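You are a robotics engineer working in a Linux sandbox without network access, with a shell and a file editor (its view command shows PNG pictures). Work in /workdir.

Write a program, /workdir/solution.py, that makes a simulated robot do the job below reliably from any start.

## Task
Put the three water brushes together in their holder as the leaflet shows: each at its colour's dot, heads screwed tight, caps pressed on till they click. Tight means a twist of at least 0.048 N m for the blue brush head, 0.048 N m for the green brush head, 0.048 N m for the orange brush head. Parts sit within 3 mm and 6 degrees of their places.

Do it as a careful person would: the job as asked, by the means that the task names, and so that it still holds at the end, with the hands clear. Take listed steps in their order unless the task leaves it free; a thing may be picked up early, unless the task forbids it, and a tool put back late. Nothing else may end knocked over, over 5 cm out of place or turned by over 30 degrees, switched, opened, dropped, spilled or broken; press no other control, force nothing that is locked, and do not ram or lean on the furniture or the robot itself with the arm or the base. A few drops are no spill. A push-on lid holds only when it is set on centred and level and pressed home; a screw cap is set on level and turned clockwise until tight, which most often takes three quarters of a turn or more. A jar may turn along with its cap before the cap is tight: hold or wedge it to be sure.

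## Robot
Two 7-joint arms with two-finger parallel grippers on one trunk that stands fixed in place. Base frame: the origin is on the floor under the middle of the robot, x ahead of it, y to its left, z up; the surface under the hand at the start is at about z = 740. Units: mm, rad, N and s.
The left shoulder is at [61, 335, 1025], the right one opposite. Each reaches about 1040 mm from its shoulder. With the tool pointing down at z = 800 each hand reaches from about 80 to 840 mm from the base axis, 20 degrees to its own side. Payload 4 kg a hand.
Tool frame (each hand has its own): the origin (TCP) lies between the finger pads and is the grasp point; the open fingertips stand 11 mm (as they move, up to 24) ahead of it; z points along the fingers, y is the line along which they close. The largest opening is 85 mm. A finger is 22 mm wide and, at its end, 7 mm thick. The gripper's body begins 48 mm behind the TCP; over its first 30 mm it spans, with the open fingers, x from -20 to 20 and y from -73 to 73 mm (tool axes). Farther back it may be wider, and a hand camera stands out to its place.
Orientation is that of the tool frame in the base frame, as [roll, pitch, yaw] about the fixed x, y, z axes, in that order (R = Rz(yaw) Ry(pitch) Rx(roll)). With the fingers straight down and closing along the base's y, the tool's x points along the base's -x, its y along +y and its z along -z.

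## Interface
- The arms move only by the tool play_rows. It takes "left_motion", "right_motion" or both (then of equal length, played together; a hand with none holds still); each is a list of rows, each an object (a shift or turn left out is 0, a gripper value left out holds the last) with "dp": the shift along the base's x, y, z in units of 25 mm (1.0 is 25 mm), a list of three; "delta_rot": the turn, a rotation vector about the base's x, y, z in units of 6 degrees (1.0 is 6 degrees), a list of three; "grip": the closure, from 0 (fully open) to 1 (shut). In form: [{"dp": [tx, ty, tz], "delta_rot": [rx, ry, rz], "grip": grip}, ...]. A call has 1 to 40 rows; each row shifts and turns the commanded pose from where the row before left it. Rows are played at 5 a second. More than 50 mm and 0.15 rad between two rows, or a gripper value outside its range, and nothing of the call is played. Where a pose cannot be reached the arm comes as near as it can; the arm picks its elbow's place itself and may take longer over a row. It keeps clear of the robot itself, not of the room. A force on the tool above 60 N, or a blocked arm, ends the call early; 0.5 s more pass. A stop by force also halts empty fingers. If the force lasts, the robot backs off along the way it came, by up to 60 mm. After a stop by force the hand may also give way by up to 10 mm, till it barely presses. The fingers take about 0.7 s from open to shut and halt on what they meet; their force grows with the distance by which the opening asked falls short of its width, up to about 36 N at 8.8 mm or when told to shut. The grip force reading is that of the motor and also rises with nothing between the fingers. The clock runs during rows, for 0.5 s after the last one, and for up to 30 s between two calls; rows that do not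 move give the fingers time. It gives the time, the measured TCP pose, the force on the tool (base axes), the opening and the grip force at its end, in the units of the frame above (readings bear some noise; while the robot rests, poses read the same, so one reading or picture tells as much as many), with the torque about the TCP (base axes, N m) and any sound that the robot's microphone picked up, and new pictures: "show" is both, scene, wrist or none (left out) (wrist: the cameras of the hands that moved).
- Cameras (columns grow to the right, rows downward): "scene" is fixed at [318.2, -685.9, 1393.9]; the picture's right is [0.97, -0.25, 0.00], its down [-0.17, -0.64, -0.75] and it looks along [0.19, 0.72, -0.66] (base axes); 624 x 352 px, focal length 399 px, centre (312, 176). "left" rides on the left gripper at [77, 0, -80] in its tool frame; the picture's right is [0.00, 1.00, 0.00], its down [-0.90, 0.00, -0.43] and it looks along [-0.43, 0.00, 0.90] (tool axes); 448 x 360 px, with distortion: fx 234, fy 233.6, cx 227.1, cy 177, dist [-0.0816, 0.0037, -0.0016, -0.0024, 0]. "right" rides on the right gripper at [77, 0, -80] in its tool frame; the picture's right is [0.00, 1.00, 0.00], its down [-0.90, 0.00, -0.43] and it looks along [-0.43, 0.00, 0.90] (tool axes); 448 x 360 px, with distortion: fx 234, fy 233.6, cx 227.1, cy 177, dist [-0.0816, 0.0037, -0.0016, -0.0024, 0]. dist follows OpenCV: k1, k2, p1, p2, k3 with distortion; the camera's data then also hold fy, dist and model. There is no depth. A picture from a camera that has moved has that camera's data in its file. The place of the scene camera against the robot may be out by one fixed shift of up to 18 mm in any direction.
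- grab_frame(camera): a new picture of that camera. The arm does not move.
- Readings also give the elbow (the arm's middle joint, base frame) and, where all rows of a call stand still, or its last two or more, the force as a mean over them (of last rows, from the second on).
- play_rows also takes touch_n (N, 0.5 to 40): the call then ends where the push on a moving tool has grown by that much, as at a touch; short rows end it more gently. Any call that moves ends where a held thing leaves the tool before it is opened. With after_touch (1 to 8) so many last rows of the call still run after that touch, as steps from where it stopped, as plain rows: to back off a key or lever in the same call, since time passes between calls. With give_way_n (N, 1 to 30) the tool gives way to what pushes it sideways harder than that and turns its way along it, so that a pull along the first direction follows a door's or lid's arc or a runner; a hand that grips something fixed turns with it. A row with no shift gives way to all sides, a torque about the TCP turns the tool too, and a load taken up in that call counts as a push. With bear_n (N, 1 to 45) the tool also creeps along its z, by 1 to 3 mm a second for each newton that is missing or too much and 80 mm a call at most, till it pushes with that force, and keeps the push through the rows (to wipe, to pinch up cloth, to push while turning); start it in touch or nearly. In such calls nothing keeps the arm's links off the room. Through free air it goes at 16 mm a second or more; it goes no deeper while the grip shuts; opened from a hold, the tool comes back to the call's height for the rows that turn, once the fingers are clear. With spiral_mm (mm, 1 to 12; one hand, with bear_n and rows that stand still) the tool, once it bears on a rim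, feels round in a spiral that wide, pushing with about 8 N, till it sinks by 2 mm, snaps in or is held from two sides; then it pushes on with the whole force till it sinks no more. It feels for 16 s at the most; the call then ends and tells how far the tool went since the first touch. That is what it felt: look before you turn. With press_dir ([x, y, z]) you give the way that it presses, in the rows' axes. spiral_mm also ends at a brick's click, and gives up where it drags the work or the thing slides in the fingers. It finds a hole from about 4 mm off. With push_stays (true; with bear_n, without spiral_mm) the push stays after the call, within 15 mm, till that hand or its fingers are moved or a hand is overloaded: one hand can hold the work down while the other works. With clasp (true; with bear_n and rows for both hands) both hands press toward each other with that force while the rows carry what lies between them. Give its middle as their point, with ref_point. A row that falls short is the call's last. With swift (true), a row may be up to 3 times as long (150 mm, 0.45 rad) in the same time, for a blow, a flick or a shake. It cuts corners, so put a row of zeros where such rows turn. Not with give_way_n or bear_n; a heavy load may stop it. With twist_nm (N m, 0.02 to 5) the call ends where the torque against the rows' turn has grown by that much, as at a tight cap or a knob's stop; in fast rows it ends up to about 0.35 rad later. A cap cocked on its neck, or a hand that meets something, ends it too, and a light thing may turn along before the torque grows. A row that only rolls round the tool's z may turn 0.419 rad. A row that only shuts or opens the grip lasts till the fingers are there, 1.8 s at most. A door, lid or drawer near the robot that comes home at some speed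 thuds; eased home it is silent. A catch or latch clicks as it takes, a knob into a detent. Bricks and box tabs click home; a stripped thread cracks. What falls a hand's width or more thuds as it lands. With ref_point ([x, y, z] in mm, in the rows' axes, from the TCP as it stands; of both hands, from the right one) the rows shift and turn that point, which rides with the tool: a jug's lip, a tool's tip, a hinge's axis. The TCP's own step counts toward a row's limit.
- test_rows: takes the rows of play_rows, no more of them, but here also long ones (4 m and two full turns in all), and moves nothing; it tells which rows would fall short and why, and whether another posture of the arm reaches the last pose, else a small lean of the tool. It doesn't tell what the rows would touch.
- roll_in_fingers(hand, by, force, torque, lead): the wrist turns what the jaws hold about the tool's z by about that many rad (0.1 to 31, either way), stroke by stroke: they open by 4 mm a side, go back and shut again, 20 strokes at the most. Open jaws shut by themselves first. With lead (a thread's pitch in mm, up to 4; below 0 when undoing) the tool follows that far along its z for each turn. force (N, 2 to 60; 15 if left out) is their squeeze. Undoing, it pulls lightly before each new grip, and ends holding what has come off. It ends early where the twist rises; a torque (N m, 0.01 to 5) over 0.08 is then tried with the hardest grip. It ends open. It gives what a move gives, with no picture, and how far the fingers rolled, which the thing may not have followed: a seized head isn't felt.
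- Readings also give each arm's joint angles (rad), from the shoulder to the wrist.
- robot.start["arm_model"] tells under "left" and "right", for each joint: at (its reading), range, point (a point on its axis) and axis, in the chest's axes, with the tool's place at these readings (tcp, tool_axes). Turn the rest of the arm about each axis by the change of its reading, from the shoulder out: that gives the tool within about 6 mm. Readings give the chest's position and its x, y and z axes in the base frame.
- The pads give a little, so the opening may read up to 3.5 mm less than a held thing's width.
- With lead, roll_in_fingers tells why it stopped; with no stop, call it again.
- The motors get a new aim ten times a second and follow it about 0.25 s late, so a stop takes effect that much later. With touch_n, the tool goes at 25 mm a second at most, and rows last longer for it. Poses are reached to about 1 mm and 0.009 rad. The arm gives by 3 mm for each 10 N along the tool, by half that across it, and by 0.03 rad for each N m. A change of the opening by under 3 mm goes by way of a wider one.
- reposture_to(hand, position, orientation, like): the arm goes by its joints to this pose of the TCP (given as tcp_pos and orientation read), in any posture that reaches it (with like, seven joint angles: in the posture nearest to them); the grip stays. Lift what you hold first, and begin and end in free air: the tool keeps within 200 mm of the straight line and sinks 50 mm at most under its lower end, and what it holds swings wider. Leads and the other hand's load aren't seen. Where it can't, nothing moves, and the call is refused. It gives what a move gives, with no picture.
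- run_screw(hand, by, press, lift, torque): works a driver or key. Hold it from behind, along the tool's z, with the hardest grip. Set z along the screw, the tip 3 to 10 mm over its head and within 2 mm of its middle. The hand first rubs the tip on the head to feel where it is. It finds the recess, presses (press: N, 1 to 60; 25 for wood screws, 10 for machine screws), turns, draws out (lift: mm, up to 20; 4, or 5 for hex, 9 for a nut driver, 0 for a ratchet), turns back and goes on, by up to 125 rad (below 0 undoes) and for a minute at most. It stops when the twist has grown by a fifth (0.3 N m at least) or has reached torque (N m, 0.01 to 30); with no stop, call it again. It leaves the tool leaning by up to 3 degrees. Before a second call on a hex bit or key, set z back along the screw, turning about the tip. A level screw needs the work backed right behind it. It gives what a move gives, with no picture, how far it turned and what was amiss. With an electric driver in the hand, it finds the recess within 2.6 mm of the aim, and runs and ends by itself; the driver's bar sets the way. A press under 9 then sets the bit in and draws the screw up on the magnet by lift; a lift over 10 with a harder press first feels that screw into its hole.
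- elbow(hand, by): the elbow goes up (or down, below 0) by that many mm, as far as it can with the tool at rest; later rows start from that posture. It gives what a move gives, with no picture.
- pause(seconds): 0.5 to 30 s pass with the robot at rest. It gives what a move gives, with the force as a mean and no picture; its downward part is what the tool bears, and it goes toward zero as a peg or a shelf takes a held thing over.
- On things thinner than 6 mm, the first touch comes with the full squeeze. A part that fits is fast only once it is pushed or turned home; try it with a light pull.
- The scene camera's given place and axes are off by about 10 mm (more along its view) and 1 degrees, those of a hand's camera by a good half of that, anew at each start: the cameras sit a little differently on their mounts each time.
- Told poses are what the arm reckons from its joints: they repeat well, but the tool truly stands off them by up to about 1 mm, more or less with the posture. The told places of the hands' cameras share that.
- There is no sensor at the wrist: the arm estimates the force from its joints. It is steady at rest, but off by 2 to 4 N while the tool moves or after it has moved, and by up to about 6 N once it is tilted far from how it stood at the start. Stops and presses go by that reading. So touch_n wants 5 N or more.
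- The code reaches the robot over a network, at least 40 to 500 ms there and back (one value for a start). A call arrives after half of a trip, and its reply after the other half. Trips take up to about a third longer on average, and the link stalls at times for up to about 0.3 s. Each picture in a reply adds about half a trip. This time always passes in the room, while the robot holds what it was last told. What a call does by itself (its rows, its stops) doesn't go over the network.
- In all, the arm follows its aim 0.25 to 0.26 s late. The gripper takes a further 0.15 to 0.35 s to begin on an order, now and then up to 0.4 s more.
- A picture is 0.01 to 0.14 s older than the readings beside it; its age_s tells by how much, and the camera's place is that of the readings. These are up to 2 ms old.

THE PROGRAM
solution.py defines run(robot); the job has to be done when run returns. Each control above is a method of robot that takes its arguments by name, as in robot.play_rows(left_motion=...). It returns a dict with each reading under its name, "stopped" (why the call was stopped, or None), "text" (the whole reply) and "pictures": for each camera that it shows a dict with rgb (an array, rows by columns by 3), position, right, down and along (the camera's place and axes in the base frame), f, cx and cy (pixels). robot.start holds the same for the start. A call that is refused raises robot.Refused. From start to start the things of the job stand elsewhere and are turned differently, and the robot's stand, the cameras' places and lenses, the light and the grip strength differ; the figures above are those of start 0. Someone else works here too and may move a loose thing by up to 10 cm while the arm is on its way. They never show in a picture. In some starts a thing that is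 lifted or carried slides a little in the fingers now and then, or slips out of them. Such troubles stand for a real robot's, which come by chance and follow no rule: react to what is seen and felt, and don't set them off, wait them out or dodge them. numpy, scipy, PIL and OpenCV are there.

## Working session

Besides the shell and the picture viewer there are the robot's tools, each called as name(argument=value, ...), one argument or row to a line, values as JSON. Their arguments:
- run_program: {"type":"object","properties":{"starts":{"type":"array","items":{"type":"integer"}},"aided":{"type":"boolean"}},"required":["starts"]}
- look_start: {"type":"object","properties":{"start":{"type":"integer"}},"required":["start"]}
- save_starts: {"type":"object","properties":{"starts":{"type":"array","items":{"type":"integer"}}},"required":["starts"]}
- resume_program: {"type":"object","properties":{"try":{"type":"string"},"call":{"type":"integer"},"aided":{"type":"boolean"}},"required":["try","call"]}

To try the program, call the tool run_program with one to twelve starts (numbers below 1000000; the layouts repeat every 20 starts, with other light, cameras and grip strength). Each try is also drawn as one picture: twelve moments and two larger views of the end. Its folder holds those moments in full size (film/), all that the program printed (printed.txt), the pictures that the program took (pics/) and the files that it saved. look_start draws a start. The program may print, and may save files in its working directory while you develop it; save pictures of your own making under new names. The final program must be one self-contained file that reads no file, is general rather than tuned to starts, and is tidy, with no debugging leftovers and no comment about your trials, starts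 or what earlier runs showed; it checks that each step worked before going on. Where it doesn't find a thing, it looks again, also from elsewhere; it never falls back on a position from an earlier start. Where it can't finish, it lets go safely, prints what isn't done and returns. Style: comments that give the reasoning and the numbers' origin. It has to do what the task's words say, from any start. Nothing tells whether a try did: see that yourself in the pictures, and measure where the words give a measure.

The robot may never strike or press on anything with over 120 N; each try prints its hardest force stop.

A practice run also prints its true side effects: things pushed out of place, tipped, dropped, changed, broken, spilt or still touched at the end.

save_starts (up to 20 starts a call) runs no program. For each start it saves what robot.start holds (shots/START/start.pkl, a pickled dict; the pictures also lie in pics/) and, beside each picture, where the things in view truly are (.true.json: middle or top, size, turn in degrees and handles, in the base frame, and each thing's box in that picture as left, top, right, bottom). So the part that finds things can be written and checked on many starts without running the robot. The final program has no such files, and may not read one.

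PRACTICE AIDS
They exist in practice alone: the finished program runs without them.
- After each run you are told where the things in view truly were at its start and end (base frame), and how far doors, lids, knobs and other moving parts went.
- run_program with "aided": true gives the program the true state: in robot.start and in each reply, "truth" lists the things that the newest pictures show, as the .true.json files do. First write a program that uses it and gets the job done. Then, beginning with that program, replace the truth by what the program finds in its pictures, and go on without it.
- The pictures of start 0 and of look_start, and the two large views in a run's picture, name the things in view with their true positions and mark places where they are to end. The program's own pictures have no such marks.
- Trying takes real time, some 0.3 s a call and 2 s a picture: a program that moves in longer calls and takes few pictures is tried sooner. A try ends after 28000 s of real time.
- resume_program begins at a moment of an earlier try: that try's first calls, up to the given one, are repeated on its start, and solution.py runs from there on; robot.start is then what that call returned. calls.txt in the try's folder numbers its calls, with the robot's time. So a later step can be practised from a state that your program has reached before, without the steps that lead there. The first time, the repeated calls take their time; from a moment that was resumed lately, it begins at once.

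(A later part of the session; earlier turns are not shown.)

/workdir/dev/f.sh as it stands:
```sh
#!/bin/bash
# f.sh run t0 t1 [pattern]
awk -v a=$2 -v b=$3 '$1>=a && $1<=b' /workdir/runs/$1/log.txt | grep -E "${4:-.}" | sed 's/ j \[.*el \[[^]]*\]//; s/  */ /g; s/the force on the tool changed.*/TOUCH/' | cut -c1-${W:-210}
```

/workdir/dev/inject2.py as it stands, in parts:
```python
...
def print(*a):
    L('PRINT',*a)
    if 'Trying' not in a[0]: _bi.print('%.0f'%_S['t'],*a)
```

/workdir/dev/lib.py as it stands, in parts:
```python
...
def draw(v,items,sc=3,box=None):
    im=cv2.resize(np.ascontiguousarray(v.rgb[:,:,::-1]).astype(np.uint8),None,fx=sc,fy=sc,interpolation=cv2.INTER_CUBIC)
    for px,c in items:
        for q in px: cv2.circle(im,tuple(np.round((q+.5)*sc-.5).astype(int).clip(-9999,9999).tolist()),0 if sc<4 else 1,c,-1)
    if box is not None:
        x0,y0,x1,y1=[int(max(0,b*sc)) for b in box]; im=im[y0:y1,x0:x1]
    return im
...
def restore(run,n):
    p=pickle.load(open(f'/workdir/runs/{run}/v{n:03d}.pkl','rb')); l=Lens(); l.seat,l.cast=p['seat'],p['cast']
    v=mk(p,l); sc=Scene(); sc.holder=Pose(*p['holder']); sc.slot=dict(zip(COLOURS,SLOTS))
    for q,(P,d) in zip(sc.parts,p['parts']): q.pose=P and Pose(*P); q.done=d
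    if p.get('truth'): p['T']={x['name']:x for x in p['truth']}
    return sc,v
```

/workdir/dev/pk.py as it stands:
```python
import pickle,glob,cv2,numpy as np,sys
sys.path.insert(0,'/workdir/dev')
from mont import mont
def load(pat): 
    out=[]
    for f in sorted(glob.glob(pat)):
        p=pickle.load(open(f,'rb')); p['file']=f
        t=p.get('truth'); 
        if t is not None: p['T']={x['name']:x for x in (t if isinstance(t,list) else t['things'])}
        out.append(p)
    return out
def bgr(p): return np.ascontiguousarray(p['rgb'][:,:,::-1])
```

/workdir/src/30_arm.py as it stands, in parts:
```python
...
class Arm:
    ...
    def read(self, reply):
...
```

```bash
cd /workdir; W=230 dev/f.sh 016_start63 790 945 | head -120
```

```text
 790.9 . r [ 383.3 -351.5 790.7 -195. -0.1] w 30.1 F [-0.6, -0.7, -0.3]
 790.9 LOOK 50
 790.9 CONF blue head ([383.6, -352.1, 783.5], 0, 0.0) ([384.0, -352.0, 784.0], 115.0, 0, 758.0) m 0.88 r 0.49
 790.9 feel right [ 383.6 -352.1 786.5 -195. 0. ] 
 793.2 . r [ 383.5 -352.5 786.8 -195. -0.1] w 30.1 F [-0.5, -0.5, 0.0]
 794.5 . r [ 384.2 -351.5 786.7 -195. 0.4] w 30.1 F [-0.5, -0.6, -0.5]
 795.8 . r [ 384.1 -351.5 786.6 -195. 0.4] w 30.1 F [-0.7, -0.5, -0.6]
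 797.1 . r [ 383. -352.9 786.9 -195.1 -0.3] w 30.1 F [0.1, -0.4, -0.3]
 798.4 . r [ 383.8 -352.4 786.8 -195.1 0. ] w 30.1 F [0.0, -0.5, -0.5]
 800.0 . r [ 383.8 -352.3 786.8 -195.1 0. ] w 14.7 F [0.2, -0.5, -0.3]
 800.0 mount right 
 805.0 . r [ 450.7 -65. 965.9 -178.2 -0.2] w 14.7 F [0.7, -1.0, -0.9]
 807.1 . r [ 485. 79.7 945.6 -170.1 0. ] w 14.7 F [1.0, -1.8, 0.1]
 807.1 INJECT drop blue head [ 485. 79.7 945.6 -170.1 0. ]
 810.8 . r [ 484.9 79.7 944.5 -170.1 -0.1] w 0.0 F [1.2, -1.9, -1.1]
 810.8 PRINT Trying again: the blue head slipped out of the fingers.
 812.3 . r [ 484.9 79.7 944.5 -170.1 -0.1] w 30.1 F [0.9, -1.9, -1.2]
 812.3 advance blue head 
 812.3 find [blue head] 
 814.4 . r [ 484.9 79.7 944.5 -170.1 -0.1] w 85.1 F [1.2, -1.9, -1.0]
 817.5 . r [ 490. 62. 928.4 -246.3 -11. ] w 85.1 F [0.4, -1.1, 0.2]
 818.8 . r [ 490.6 60.8 927. -252.9 -11.9] w 85.1 F [0.5, -0.7, 0.3]
 818.8 LOOK 51
 822.9 . r [ 554.3 16.7 941.3 -190.6 -11.9] w 85.1 F [0.2, -1.4, -0.3]
 824.4 . r [ 555. 16.5 927.3 -190.7 -11.9] w 85.1 F [1.1, -0.9, -0.6]
 824.4 LOOK 52
 824.4 SEARCH blue head [v51,v52] (array([404.2, 55.4, 765. ]), 90, '0.92') ([405.0, 56.0, 765.0], -41.0, 90, 755.0)
 824.4 take Plan(1.56 right [396.4 46.4 785.8 229.2 20. ] 30.0 lay [354.6 -20.2 785.8 240. 20. ]) blue head 
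 830.5 . r [ 554.8 16.4 926.5 -190.8 -11.9] w 30.4 F [1.5, -0.7, -0.6]
 834.0 . r [ 395.7 50.1 892.5 -130.9 20.5] w 30.1 F [-3.8, 0.4, 13.9]
 835.3 . r [ 393.7 58. 887.8 -130.9 21.3] w 30.4 F [-0.9, -1.2, -2.1] stops so far: 1, the hardest at 64 N stopped in row 2 (right hand): the force on the tool passed its limit at 64 N (the readings are from after the stop); the c
 835.3 PRINT Trying again: the right arm was stopped on its way.
 835.3 advance blue head 
 835.3 take Plan(1.83 right [396.4 46.3 783.5 229.2 0. ] 30.0 lay [354.5 -20.3 783.5 240. -0. ]) blue head 
 839.1 . r [ 395.9 46.6 849.8 -131. 0.4] w 30.4 F [-0.2, 0.0, -0.5] stops so far: 1, the hardest at 64 N
 839.1 LOOK 53
 839.1 CONF blue head ([404.2, 56.0, 765.0], 50, 90.0) ([405.0, 56.0, 765.0], -41.0, 90, 755.0) m 0.92 r 0.76
 841.5 . r [ 396.2 46.8 848.8 -130.5 0.2] w 30.4 F [-0.3, -0.7, -0.6] stops so far: 1, the hardest at 64 N
 841.5 feel right [ 396.5 46.8 787.5 -130.4 0. ] {'pace': 5.0}
 845.3 . r [ 396.4 46.8 787.9 -130.5 0.3] w 30.4 F [0.0, 0.8, 0.4] stops so far: 1, the hardest at 64 N
 845.3 LOOK 54
 845.3 CONF blue head ([404.1, 55.8, 765.0], 50, 90.0) ([405.0, 56.0, 765.0], -41.0, 90, 755.0) m 0.93 r 0.50
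 845.3 feel right [ 396.3 46.6 783.5 -130.1 0. ] 
 847.8 . r [ 396.3 46.2 783.1 -130. -0.1] w 30.4 F [0.5, 0.4, 1.0] stops so far: 1, the hardest at 64 N
 849.1 . r [ 396.1 47. 783.3 -130.1 -0. ] w 30.4 F [0.4, -0.4, 0.7] stops so far: 1, the hardest at 64 N
 850.5 . r [ 396.1 46.9 783.4 -130.1 -0. ] w 30.4 F [0.2, -0.4, 0.5] stops so far: 1, the hardest at 64 N
 851.9 . r [ 396.1 46.9 783.4 -130.1 -0.1] w 30.4 F [0.2, -0.2, 0.3] stops so far: 1, the hardest at 64 N
 853.2 . r [ 396.5 46.2 783.5 -130. -0.1] w 30.4 F [0.6, 0.3, 1.2] stops so far: 1, the hardest at 64 N
 854.5 . r [ 396.4 45.9 782.2 -130. -0.1] w 30.4 F [1.1, 0.3, 0.9] stops so far: 1, the hardest at 64 N
 856.4 . r [ 396.5 46.3 782.6 -130. -0.1] w 14.7 F [0.5, 0.1, 0.2] stops so far: 1, the hardest at 64 N
 856.4 put_down right [lay] 
 859.2 . r [ 354.7 -20.6 848. -120.4 0.1] w 14.7 F [-0.2, -0.3, -0.7] stops so far: 1, the hardest at 64 N
 859.2 feel right [354.5 -20.4 777.6 240. -0.1] 
 865.1 . r [ 354.1 -20.7 782.4 -119.9 0. ] w 14.7 F [-1.0, -1.5, -0.1] stops so far: 1, the hardest at 64 N stopped in row 25 (right hand): TOUCH
 866.6 . r [ 354.3 -20.5 782.4 -119.9 0.1] w 14.7 F [-1.2, -1.3, -0.3] stops so far: 1, the hardest at 64 N stopped in row 3 (right hand): TOUCH
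 866.6 FELT blue head foot over seat -90.8 False
 868.1 . r [ 354.2 -20.6 782.4 -119.9 0.1] w 29.6 F [-1.2, -1.4, -0.9] stops so far: 1, the hardest at 64 N
 870.0 . r [ 354.5 -20.3 847.1 -119.9 0.1] w 29.6 F [-0.7, -0.9, 0.1] stops so far: 1, the hardest at 64 N
 870.0 advance blue head 
 870.0 park right 
 874.4 . r [ 375.7 -433.2 1022.5 -179.8 0. ] w 29.6 F [0.4, -1.1, 0.1] stops so far: 1, the hardest at 64 N
 875.9 . r [ 379. -501.3 1051.6 -189.6 -0.2] w 29.6 F [-0.6, 0.3, 0.3] stops so far: 1, the hardest at 64 N
 875.9 take Plan(1.36 left [361.2 -8.7 783.3 60. 50. ] 30.0 stand [345.4 -56.2 784.8 60. -40. ]) blue head 
 878.2 . l [ 375. 366.8 1012.3 139.3 10. ] w 30.1 F [1.5, 1.0, -2.0] stops so far: 1, the hardest at 64 N
 879.8 . l [371.7 273.4 971.5 119.3 19.9] w 30.1 F [1.1, 0.2, -0.1] stops so far: 1, the hardest at 64 N
 881.2 . l [367.6 179.1 930.4 99.9 29.7] w 30.1 F [2.9, 0.8, -2.6] stops so far: 1, the hardest at 64 N
 883.6 . l [364.6 86. 890.6 80.1 39.9] w 30.1 F [3.3, -1.6, -1.8] stops so far: 1, the hardest at 64 N
 884.9 . l [361.6 22.3 862.7 66.6 46.6] w 30.1 F [4.0, 1.0, -2.3] stops so far: 1, the hardest at 64 N
 886.2 . l [361. -8.3 849. 60. 50. ] w 30.1 F [2.9, 2.5, -2.2] stops so far: 1, the hardest at 64 N
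 886.2 LOOK 55
 886.2 CONF blue head ([361.2, -9.4, 765.8], 60, 90.0) ([361.0, -10.0, 765.0], -30.0, 90, 755.0) m 0.92 r 0.72
 886.2 feel left [361.2 -8.1 787.3 60. 50. ] {'pace': 5.0}
 891.0 . l [360.9 -7.7 788.6 60.2 50. ] w 30.1 F [3.9, 0.5, -0.1] stops so far: 1, the hardest at 64 N
 891.0 LOOK 56
 891.0 CONF blue head ([360.6, -9.5, 765.8], 60, 90.0) ([361.0, -10.0, 765.0], -30.0, 90, 755.0) m 0.94 r 0.68
 891.0 feel left [360.6 -8.2 783.3 60.4 50. ] 
 893.5 . l [361.3 -8.7 783. 60.1 50. ] w 30.1 F [4.4, 0.6, -0.2] stops so far: 1, the hardest at 64 N
 895.6 . l [360.2 -9. 783.4 60.6 50. ] w 30.1 F [4.2, 0.9, -1.3] stops so far: 1, the hardest at 64 N
 897.0 . l [360.8 -7.9 782.2 60.1 50. ] w 30.1 F [4.1, 0.3, -1.3] stops so far: 1, the hardest at 64 N
 898.3 . l [360.7 -7.9 783.7 60.7 50. ] w 30.1 F [3.8, 0.1, -1.6] stops so far: 1, the hardest at 64 N
 899.6 . l [360.7 -9. 782.3 60.2 50. ] w 30.1 F [4.0, -0.1, -0.3] stops so far: 1, the hardest at 64 N
 901.0 . l [360.6 -7.8 783.5 60.2 50. ] w 30.1 F [4.4, -0.6, -0.9] stops so far: 1, the hardest at 64 N
 902.5 . l [360.6 -8. 783.3 60.5 50. ] w 14.7 F [4.7, -0.1, -0.5] stops so far: 1, the hardest at 64 N
 902.5 put_down left [stand] 
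 904.3 . l [360.7 -8.1 839.5 60.4 49.9] w 14.7 F [3.1, 0.3, -4.6] stops so far: 1, the hardest at 64 N
 905.6 . l [360.3 -8. 867.8 60.5 50. ] w 14.7 F [4.5, 0.8, -3.5] stops so far: 1, the hardest at 64 N
 907.1 . l [358. -15.2 867.2 60.3 36.2] w 14.7 F [3.1, 0.1, -0.1] stops so far: 1, the hardest at 64 N
 908.8 . l [354.4 -29.3 867.4 60.4 8.6] w 14.7 F [1.2, 1.4, -1.0] stops so far: 1, the hardest at 64 N
 910.9 . l [347.4 -50.4 867.6 60.2 -33. ] w 14.7 F [0.4, 0.5, 1.1] stops so far: 1, the hardest at 64 N
 912.7 . l [345.9 -54.7 850.4 59.7 -40. ] w 14.7 F [0.0, 1.3, 3.0] stops so far: 1, the hardest at 64 N
 912.7 feel left [346.4 -55.4 780.6 60. -40. ] 
 918.6 . l [346.2 -55.4 786.5 60.1 -39.8] w 14.7 F [-0.5, 1.0, 2.1] stops so far: 1, the hardest at 64 N stopped in row 25 (left hand): TOUCH
 920.0 . l [346.2 -55.4 786.6 60.1 -39.8] w 14.7 F [-1.0, 1.1, 1.8] stops so far: 1, the hardest at 64 N stopped in row 3 (left hand): TOUCH
 920.0 FELT blue head foot over seat -97.0 False
 921.5 . l [346.2 -55.4 786.5 60.1 -39.8] w 29.6 F [-0.8, 1.1, 1.4] stops so far: 1, the hardest at 64 N
 923.5 . l [345.7 -55.3 851.3 60.1 -39.8] w 29.6 F [-0.8, 1.2, 2.3] stops so far: 1, the hardest at 64 N
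 923.5 advance blue head 
 923.5 take Plan(0.63 left [355.2 -40.3 787.3 75. 0. ] 30.0 mount [485. 79.9 885.3 88.8 0. ]) blue head 
 926.9 . l [355.3 -39.8 852.1 74.9 -0.1] w 29.6 F [0.7, -0.4, -0.1] stops so far: 1, the hardest at 64 N
 926.9 LOOK 57
 926.9 CONF blue head ([355.1, -40.0, 784.3], 0, 0.0) ([355.0, -40.0, 784.0], -56.0, 0, 758.0) m 0.87 r 0.52
 926.9 feel left [355.1 -40. 791.3 75. 0. ] {'pace': 5.0}
 931.4 . l [355.8 -40.3 791. 75.3 -0.2] w 29.6 F [1.9, -0.6, 1.1] stops so far: 1, the hardest at 64 N
 931.4 LOOK 58
 931.4 CONF blue head ([355.2, -40.3, 784.3], 0, 0.0) ([355.0, -40.0, 784.0], -56.0, 0, 758.0) m 0.89 r 0.49
 931.4 feel left [355.2 -40.3 787.3 75. 0. ] 
 933.5 . l [355.3 -40.2 787.3 74.9 0.1] w 29.6 F [2.2, -0.2, 0.8] stops so far: 1, the hardest at 64 N
 935.1 . l [355.3 -40.2 787.4 74.9 0.1] w 14.7 F [2.2, -0.3, 1.0] stops so far: 1, the hardest at 64 N
 935.1 mount left 
 937.9 . l [406.7 8.1 942.5 80.4 0.1] w 14.7 F [1.0, -0.2, -0.8] stops so far: 1, the hardest at 64 N
 940.0 . l [484.6 80.1 924.3 88.7 0.1] w 14.7 F [1.0, -0.6, 1.1] stops so far: 1, the hardest at 64 N
 940.0 LOOK 59 load blue head ([484.6, 80.0, 921.2], 0, 0.4) true ([485.0, 80.0, 921.0], -42.0, 1, 895.0)
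 940.0 FOOT -0.55
 940.0 PRINT Trying again: the blue barrel is not where it was put.
 940.0 put_down left [stand,lay] 
 943.1 . l [455.8 80.5 901.5 52.2 0.2] w 14.7 F [1.6, -0.4, 1.3] stops so far: 1, the hardest at 64 N
 945.0 . l [427.1 80.1 877.1 15.2 0.1] w 14.7 F [1.6, -0.5, 2.2] stops so far: 1, the hardest at 64 N
```

View /workdir/runs/016_start63/film.png

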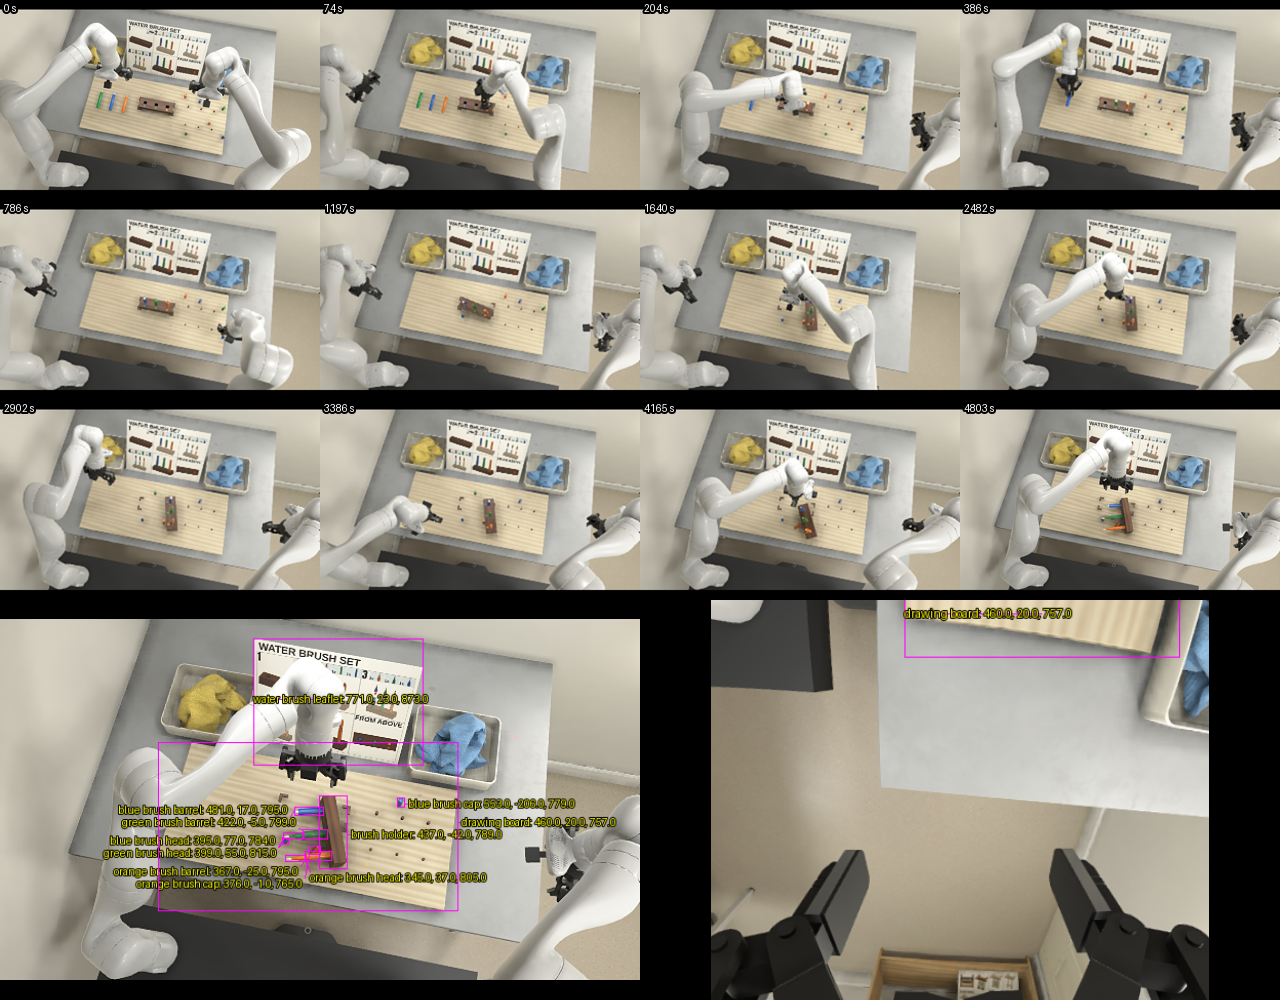

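```bash
cd /workdir; for s in 60 70 71; do echo == $s; grep -E "PRINT|INJECT" runs/016_start$s/log.txt | sed 's/  */ /g; s/PRINT Trying again: //' | cut -c1-130 | head -30; done; python3 - <<'E'
import glob,pickle,os
for d in sorted(glob.glob('/workdir/runs/0*')):
    P=[]
    for f in sorted(glob.glob(d+'/v*.pkl'))[::6]:
        t=pickle.load(open(f,'rb')).get('truth')
        for x in t or []:
            if x['name']=='brush holder': P.append(tuple(x['centre']))
    if len(set(P))>1: print(os.path.basename(d),sorted(set(P))[:5])
E
```

```text
== 60
 97.3 INJECT drop orange barrel [525.7 139.6 863. 0.4 30.3]
 99.9 the orange barrel slipped out of the fingers.
 124.4 no grip on the orange barrel was found.
 147.4 no grip on the orange barrel was found.
 170.7 no grip on the orange barrel was found.
 193.7 no grip on the orange barrel was found.
 216.6 no grip on the orange barrel was found.
 239.4 no grip on the orange barrel was found.
 262.3 no grip on the orange barrel was found.
 285.3 no grip on the orange barrel was found.
 308.4 no grip on the orange barrel was found.
 344.9 INJECT drop green barrel [530.6 256.9 940.8 0.4 33. ]
 347.6 the green barrel slipped out of the fingers.
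 433.8 no grip on the blue barrel was found.
 458.0 no grip on the blue barrel was found.
 480.8 no grip on the blue barrel was found.
 503.5 no grip on the blue barrel was found.
 526.5 no grip on the blue barrel was found.
 549.3 no grip on the blue barrel was found.
 572.2 no grip on the blue barrel was found.
 595.1 no grip on the blue barrel was found.
 617.8 no grip on the blue barrel was found.
 640.7 no grip on the blue barrel was found.
 841.6 no grip on the orange barrel was found.
 870.6 no grip on the orange barrel was found.
 893.5 no grip on the orange barrel was found.
 916.2 no grip on the orange barrel was found.
 939.3 no grip on the orange barrel was found.
 962.0 no grip on the orange barrel was found.
 985.0 no grip on the orange barrel was found.
== 70
 175.1 INJECT drop green barrel [454. 119.6 941.7 179.6 -40.3]
 178.1 the green barrel slipped out of the fingers.
 212.3 INJECT drop blue barrel [438.3 306.3 940.9 306.7 13.3]
 215.2 the blue barrel slipped out of the fingers.
 325.4 INJECT drop orange head [434. 60.6 941.4 172.4 0.1]
 328.6 the orange head slipped out of the fingers.
 477.8 INJECT drop green head [337.7 36. 864. 420.4 0. ]
 481.0 the green head slipped out of the fingers.
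 656.8 INJECT drop blue head [ 281.5 -136.2 966.3 450.1 0.3]
 659.9 the blue head slipped out of the fingers.
 842.7 INJECT drop orange cap [487.8 -2.4 930.7 -89.8 0. ]
 845.9 the orange cap slipped out of the fingers.
 909.8 INJECT drop green cap [428.4 4.6 991.4 -41.4 -0.1]
 912.7 the green cap slipped out of the fingers.
 951.6 no grip on the green cap was found.
 989.5 no grip on the green cap was found.
1027.2 no grip on the green cap was found.
1065.2 no grip on the green cap was found.
1102.7 no grip on the green cap was found.
1140.3 no grip on the green cap was found.
1178.1 no grip on the green cap was found.
1216.4 no grip on the green cap was found.
1254.2 no grip on the green cap was found.
1281.4 INJECT drop blue cap [410. -51.9 925.2 -75.3 0.1]
1284.6 the blue cap slipped out of the fingers.
1367.6 no grip on the green cap was found.
1405.5 no grip on the green cap was found.
1443.5 no grip on the green cap was found.
1481.3 no grip on the green cap was found.
1518.8 no grip on the green cap was found.
== 71
 148.9 INJECT drop orange barrel [413.6 90.7 938.8 42.8 -39. ]
 152.3 the orange barrel slipped out of the fingers.
 174.9 no grip on the orange barrel was found.
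 198.4 no grip on the orange barrel was found.
 220.8 no grip on the orange barrel was found.
 243.2 no grip on the orange barrel was found.
 266.1 no grip on the orange barrel was found.
 288.7 no grip on the orange barrel was found.
 312.3 no grip on the orange barrel was found.
 335.7 no grip on the orange barrel was found.
 358.8 no grip on the orange barrel was found.
 406.9 INJECT drop green barrel [435.6 397. 939.1 20.1 40.4]
 410.1 the green barrel slipped out of the fingers.
 886.1 no way to the seat of the green cap was found.
 999.4 no grip on the orange barrel was found.
1016.8 no grip on the orange barrel was found.
1034.0 no grip on the orange barrel was found.
1051.2 no grip on the orange barrel was found.
1068.3 no grip on the orange barrel was found.
1085.5 no grip on the orange barrel was found.
1102.7 no grip on the orange barrel was found.
1119.7 no grip on the orange barrel was found.
1137.0 no grip on the orange barrel was found.
1154.2 no grip on the orange barrel was found.
1160.0 PRINT Not done: orange barrel, orange head, orange cap.
010_start0 [(534.0, -30.0, 775.0), (534.0, -29.0, 775.0), (535.0, -30.0, 775.0), (535.0, -29.0, 775.0)]
010_start13 [(484.0, -30.0, 775.0), (485.0, -30.0, 775.0)]
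011_start10 [(435.0, 120.0, 775.0), (436.0, 120.0, 775.0)]
011_start14 [(535.0, -80.0, 775.0), (535.0, -79.0, 775.0)]
011_start17 [(534.0, 120.0, 775.0), (535.0, 120.0, 775.0), (535.0, 121.0, 775.0)]
011_start4 [(435.0, 70.0, 775.0), (435.0, 71.0, 775.0)]
011_start7 [(535.0, -30.0, 775.0), (535.0, -29.0, 775.0)]
012_start21 [(484.0, -79.0, 775.0), (485.0, -80.0, 775.0), (485.0, -79.0, 775.0)]
012_start22 [(535.0, -30.0, 775.0), (535.0, -29.0, 775.0), (536.0, -30.0, 775.0)]
012_start23 [(485.0, 20.0, 775.0), (485.0, 21.0, 775.0)]
012_start26 [(485.0, -31.0, 775.0), (485.0, -30.0, 775.0)]
012_start28 [(484.0, -80.0, 775.0), (485.0, -80.0, 775.0), (485.0, -79.0, 775.0), (486.0, -80.0, 775.0)]
012_start29 [(484.0, 71.0, 775.0), (485.0, 70.0, 775.0), (485.0, 71.0, 775.0)]
012_start31 [(434.0, 120.0, 775.0), (435.0, 120.0, 775.0), (435.0, 121.0, 775.0)]
012_start32 [(535.0, 70.0, 775.0), (536.0, 70.0, 775.0)]
012_start37 [(534.0, 120.0, 775.0), (534.0, 121.0, 775.0), (535.0, 120.0, 775.0), (535.0, 121.0, 775.0), (536.0, 120.0, 775.0)]
013_start21 [(484.0, -79.0, 775.0), (485.0, -80.0, 775.0), (485.0, -79.0, 775.0)]
013_start28 [(484.0, -79.0, 775.0), (485.0, -80.0, 775.0), (486.0, -80.0, 775.0)]
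013_start37 [(535.0, 120.0, 775.0), (535.0, 121.0, 775.0)]
013_start6 [(484.0, -29.0, 775.0), (485.0, -30.0, 775.0)]
014_start12 [(535.0, 70.0, 775.0), (535.0, 71.0, 775.0), (536.0, 70.0, 775.0)]
014_start16 [(535.0, 69.0, 775.0), (535.0, 70.0, 775.0)]
014_start19 [(535.0, -81.0, 775.0), (535.0, -80.0, 775.0)]
014_start35 [(584.0, -80.0, 775.0), (585.0, -80.0, 775.0)]
016_start60 [(535.0, -30.0, 775.0), (535.0, -29.0, 775.0), (536.0, -30.0, 775.0)]
016_start61 [(484.0, -79.0, 775.0), (485.0, -80.0, 775.0), (485.0, -79.0, 775.0)]
016_start62 [(535.0, -30.0, 775.0), (536.0, -30.0, 775.0)]
016_start63 [(412.0, -53.0, 780.0), (414.0, -45.0, 780.0), (414.0, -44.0, 780.0), (437.0, -42.0, 789.0), (441.0, -61.0, 782.0)]
016_start64 [(435.0, 70.0, 775.0), (435.0, 71.0, 775.0), (436.0, 70.0, 775.0)]
016_start67 [(534.0, -30.0, 775.0), (535.0, -30.0, 775.0), (535.0, -29.0, 775.0)]
016_start68 [(484.0, -80.0, 775.0), (485.0, -80.0, 775.0), (485.0, -79.0, 775.0)]
016_start69 [(484.0, 70.0, 775.0), (484.0, 71.0, 775.0), (485.0, 70.0, 775.0)]
016_start70 [(434.0, 120.0, 775.0), (435.0, 120.0, 775.0), (435.0, 121.0, 775.0)]
016_start71 [(435.0, 120.0, 775.0), (435.0, 121.0, 775.0)]
```

```bash
cd /workdir; W=200 dev/f.sh 016_start60 99 125 "SEARCH|LOOK|NOREACH|PRINT" | head; W=200 dev/f.sh 016_start70 912 952 "SEARCH|LOOK|NOREACH|PRINT|CONF"| head -20;  W=200 dev/f.sh 016_start71 152 175 "SEARCH|LOOK|NOREACH|PRINT|CONF" | head;  W=250 dev/f.sh 016_start71 870 900 "SEARCH|LOOK|NOREACH|PRINT|CONF|take" | head -12; cat dev/t6.py
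```

```text
 99.9 PRINT Trying again: the orange barrel slipped out of the fingers.
 107.5 LOOK 18
 112.2 LOOK 19
 112.2 SEARCH orange barrel [v18,v19] (array([515.2, 185.8, 763.5]), 90, '0.95') ([514.0, 185.0, 764.0], -89.0, 90, 758.0)
 124.4 PRINT Trying again: no grip on the orange barrel was found.
 912.7 PRINT Trying again: the green cap slipped out of the fingers.
 919.3 LOOK 66
 924.9 LOOK 67
 924.9 SEARCH green cap [v66,v67] (array([468. , -38.3, 764.8]), 90, '0.92') ([468.0, -38.0, 765.0], -84.0, 90, 755.0)
 931.0 LOOK 68
 931.0 CONF green cap ([467.6, -38.3, 764.8], -175, 90.0) ([468.0, -38.0, 765.0], -84.0, 90, 755.0) m 0.89 r 0.61
 940.8 LOOK 69
 940.8 CONF green cap ([467.5, -38.4, 764.8], -174, 90.0) ([468.0, -38.0, 765.0], -84.0, 90, 755.0) m 0.89 r 0.73
 951.6 PRINT Trying again: no grip on the green cap was found.
 152.3 PRINT Trying again: the orange barrel slipped out of the fingers.
 159.8 LOOK 17
 166.2 LOOK 18
 166.2 SEARCH orange barrel [v17,v18] (array([598. , 130.8, 743.4]), 90, '0.91') ([595.0, 136.0, 746.0], -178.0, 90, 740.0)
 174.9 PRINT Trying again: no grip on the orange barrel was found.
 875.3 LOOK 58
 875.3 CONF green cap ([473.8, -248.4, 779.1], 0, 0.0) ([474.0, -247.0, 779.0], 46.0, 0, 758.0) m 0.95 r 0.30
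 886.1 PRINT Trying again: no way to the seat of the green cap was found.
exec(open('/workdir/dev/lib.py').read())
for f in sorted(glob.glob('/workdir/src/[3-9]*.py')): exec(compile(open(f).read(),f,'exec'))
import json
np.set_printoptions(precision=0)
class Fake:
    class Refused(Exception): pass
    def test_rows(s,**k): return {'text':'every row is in reach'}
def layout(s):
    r=Fake(); r.start=pickle.load(open(f'shots/{s}/start.pkl','rb')); T={}
    for f in glob.glob(f'shots/{s}/pics/*.true.json'):
        t=json.load(open(f)); t=t if isinstance(t,list) else t['things']
        for x in t: T[x['name']]=x
    j=Job(r); sc=j.scene; sc.holder=Pose(np.array(T['brush holder']['centre'])+[0,0,17]); sc.slot=dict(zip(COLOURS,SLOTS))
    for p in sc.parts:
        t=T.get(f'{p.colour} brush {p.kind}')
        if t: p.pose=sc.rested(p.kind,true_pose(t,p.kind))
    return j
if __name__=='__main__':
  for s in range(20):
    j=layout(s); sc=j.scene; o=[]; t0=time.time()
    for p in sc.parts:
        if p.pose is None: o.append('?'); continue
        busy=j.arms[p.kind!='barrel']
        pl=next(plans(p,j.arms,busy),None)
        o.append('NONE' if pl is None else f"{pl.arm.name[0]}{pl.purpose[0]}{pl.cost:.1f}/{pl.grip[4]:.0f}"+('n' if pl.opening<30 else '')+('' if plan_works(pl,p) else '!'))
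        p.pose=sc.seat(p.kind,p.colour); p.done=True
    print(s,sc.holder.p[:2],*o,round(time.time()-t0,1))
```

```bash
cd /workdir; cat > dev/t16.py <<'E'
exec(open('/workdir/dev/lib.py').read())
ims=[]
for run,n,name in (('016_start60',19,'orange barrel'),('016_start70',68,'green cap'),('016_start71',18,'orange barrel')):
    sc,v=restore(run,n); ims.append(draw(v,[],1.4 if 0 else 1))
cv2.imwrite('/workdir/pics/a.png',cv2.resize(np.hstack(ims),None,fx=1.4,fy=1.4,interpolation=cv2.INTER_CUBIC))
E
python3 dev/t16.py; W=250 dev/f.sh 016_start71 870 925 | head -40
```

```text
 870.2 . r [ 471.4 -244.7 851.5 -225. -0.2] w 30.4 F [-0.3, -0.6, -0.5]
 871.6 . r [ 471.3 -244.9 851.6 -225. 0. ] w 30.4 F [0.2, 2.1, -1.6]
 871.6 feel right [ 471.6 -245.3 790.9 -225. 0. ] {'pace': 5.0}
 875.3 . r [ 471.2 -245.7 790.9 -225. 0. ] w 30.4 F [0.3, -0.2, -1.6]
 875.3 LOOK 58
 875.3 CONF green cap ([473.8, -248.4, 779.1], 0, 0.0) ([474.0, -247.0, 779.0], 46.0, 0, 758.0) m 0.95 r 0.30
 875.3 feel right [ 471.4 -245.1 786.9 -225. 0. ] 
 877.6 . r [ 471.7 -244.7 787.7 -225. 0. ] w 30.4 F [0.3, 0.9, 0.6]
 879.0 . r [ 471.9 -244.6 786.5 -225. 0. ] w 30.4 F [1.1, -1.1, 0.7]
 880.3 . r [ 471.3 -245.9 787.5 -225. 0. ] w 30.4 F [0.3, 0.4, -0.8]
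 881.6 . r [ 470.7 -244.3 787.5 -225. -0.1] w 30.4 F [0.2, -0.5, -1.3]
 883.0 . r [ 471.4 -245.8 788. -225. -0. ] w 30.4 F [-1.1, -0.9, -0.8]
 884.4 . r [ 471.9 -244.8 787.7 -225. -0. ] w 30.4 F [-0.8, -0.3, -1.2]
 886.1 . r [ 471.8 -244.8 787.6 -225. -0. ] w 14.0 F [-0.7, -0.1, -0.5]
 886.1 mount right 
 886.1 PRINT Trying again: no way to the seat of the green cap was found.
 886.1 put_down right [stand,lay] 
 889.2 . r [ 421.4 -119.2 853.1 -209.9 -0.1] w 14.0 F [1.8, 0.4, -1.0]
 889.2 feel right [ 422.2 -119.5 782.6 150. 0. ] 
 895.1 . r [ 421.8 -120.1 787.6 -210. -0.1] w 14.0 F [-0.6, 1.8, 2.1] stopped in row 25 (right hand): TOUCH
 896.5 . r [ 421.9 -120. 787.6 -210. -0.1] w 14.0 F [-0.7, 1.0, 1.8] stopped in row 3 (right hand): TOUCH
 896.5 FELT green cap foot over seat -116.0 False
 898.4 . r [ 421.9 -120. 787.6 -210. -0.1] w 29.6 F [-0.6, 0.9, 1.0]
 900.3 . r [ 422.4 -120.6 852.5 -210. -0.1] w 29.6 F [0.1, 0.4, -2.3]
 900.3 advance green cap 
 900.3 take Plan(0.61 right [ 425.6 -121.5 790.1 150. 0. ] 30.0 mount [ 436.2 118.5 906.1 -219.1 0. ]) green cap 
 902.9 . r [ 425.4 -121. 854.7 -210. -0.1] w 29.6 F [1.5, 1.5, 0.1]
 902.9 LOOK 59
 902.9 CONF green cap ([425.4, -122.2, 779.1], 0, 0.0) ([425.0, -121.0, 779.0], 61.0, 0, 758.0) m 0.91 r 0.36
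 905.0 . r [ 424.9 -121.6 854.8 -210. -0.1] w 29.6 F [0.7, 1.7, 0.7]
 906.4 . r [ 425.6 -122.1 855.3 -210. 0.4] w 29.6 F [0.9, 1.9, -0.8]
 906.4 feel right [ 425.4 -122.2 794.1 -210. 0. ] {'pace': 5.0}
 910.1 . r [ 426. -122. 793.9 -210. -0.1] w 29.6 F [1.2, 0.5, 0.1]
 910.1 LOOK 60
 910.1 CONF green cap ([425.4, -122.6, 779.1], 0, 0.0) ([425.0, -121.0, 779.0], 61.0, 0, 758.0) m 0.95 r 0.31
 910.1 feel right [ 425.4 -122.6 790.1 -210. 0. ] 
 912.4 . r [ 425.3 -122.9 790. -210. -0.1] w 29.6 F [1.7, -0.6, -1.0]
 914.2 . r [ 425.3 -122.9 790. -210. -0.1] w 14.0 F [1.9, -0.9, -1.1]
 914.2 mount right 
 918.2 . r [ 436.4 119.3 970.9 -219.1 -0.1] w 14.0 F [0.5, 0.7, 0.1]
```

View /workdir/pics/a.png

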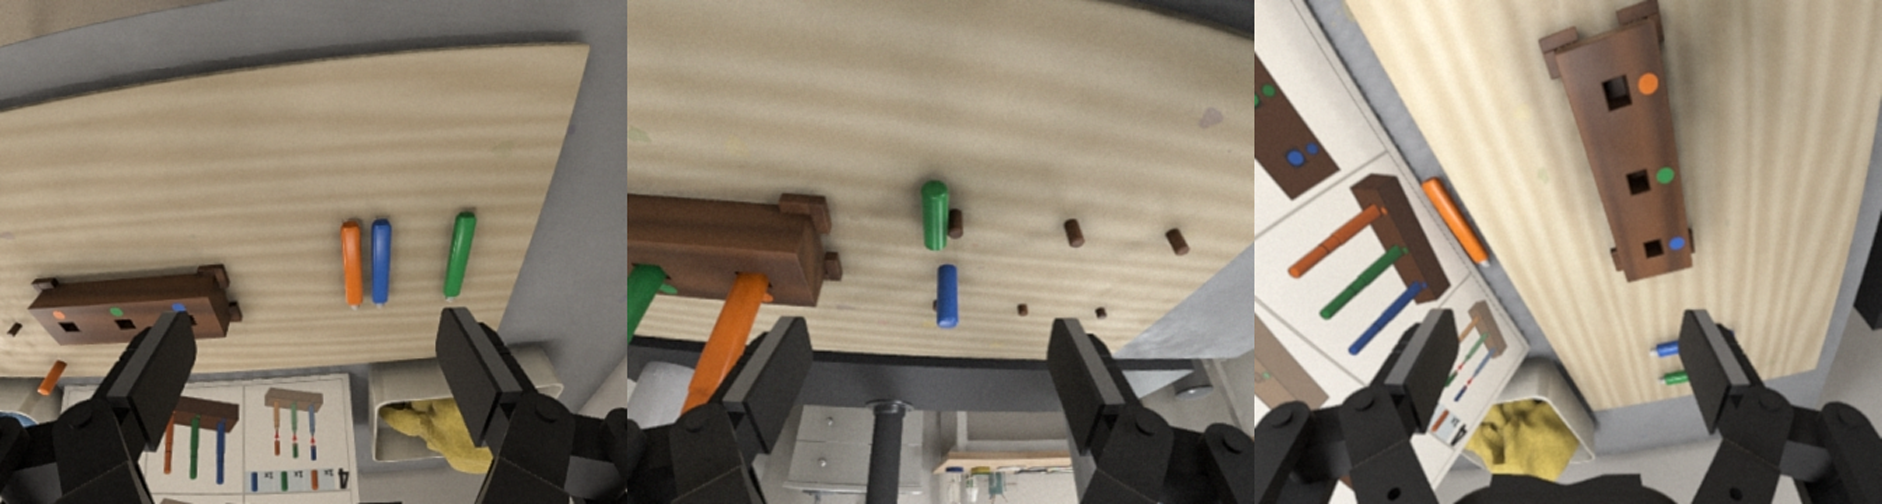

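```bash
cd /workdir; grep -h "CAL " runs/016_start71/log.txt | cut -c1-200; W=220 dev/f.sh 016_start71 840 870 "take|CONF|park|advance"; python3 - <<'E'
import glob,re,numpy as np
D=[]
for f in sorted(glob.glob('/workdir/runs/01[1-6]*/log.txt')):
    c=[re.findall(r'\[([^\]]*)\]',l) for l in open(f) if ' CAL ' in l]
    if len(c)==2:
        a,b=[np.array(x[1].split(),float) for x in c]; D.append(a-b)
D=np.array(D); print(len(D),D.mean(0).round(2),D.std(0).round(2)); print(np.sort(np.linalg.norm(D[:,:2],axis=1)).round(1))
E
```

```text
  48.4  CAL left [ 1.2 -1.8 -7.3 -0.8  0.2 -0.3] [433.8 121.7 788.9] 0.02 [435.0, 120.0, 775.0]
  89.6  CAL right [ 3.3 -5.6 -6.3 -0.6 -0.1  0.3] [436.2 118.5 792.1] -0.15 [435.0, 120.0, 775.0]
 850.7 advance green cap 
 850.7 park left 
 858.0 take Plan(1.11 right [ 471.6 -244.8 786.9 135. 0. ] 30.0 mount [ 433.8 121.7 902.9 -218.7 0. ]) green cap 
 863.9 CONF green cap ([474.1, -248.5, 779.1], 0, 0.0) ([474.0, -247.0, 779.0], 46.0, 0, 758.0) m 0.91 r 0.36
46 [ 0.26  0.02 -0.96] [0.99 1.24 0.98]
[0.4 0.6 0.6 0.7 0.7 0.8 0.8 0.9 0.9 1.  1.  1.  1.1 1.1 1.1 1.2 1.2 1.2
 1.3 1.3 1.3 1.3 1.4 1.4 1.4 1.4 1.5 1.5 1.6 1.6 1.6 1.6 1.7 1.7 1.8 1.8
 1.8 1.9 2.  2.  2.2 2.4 2.4 2.5 2.8 4. ]
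```

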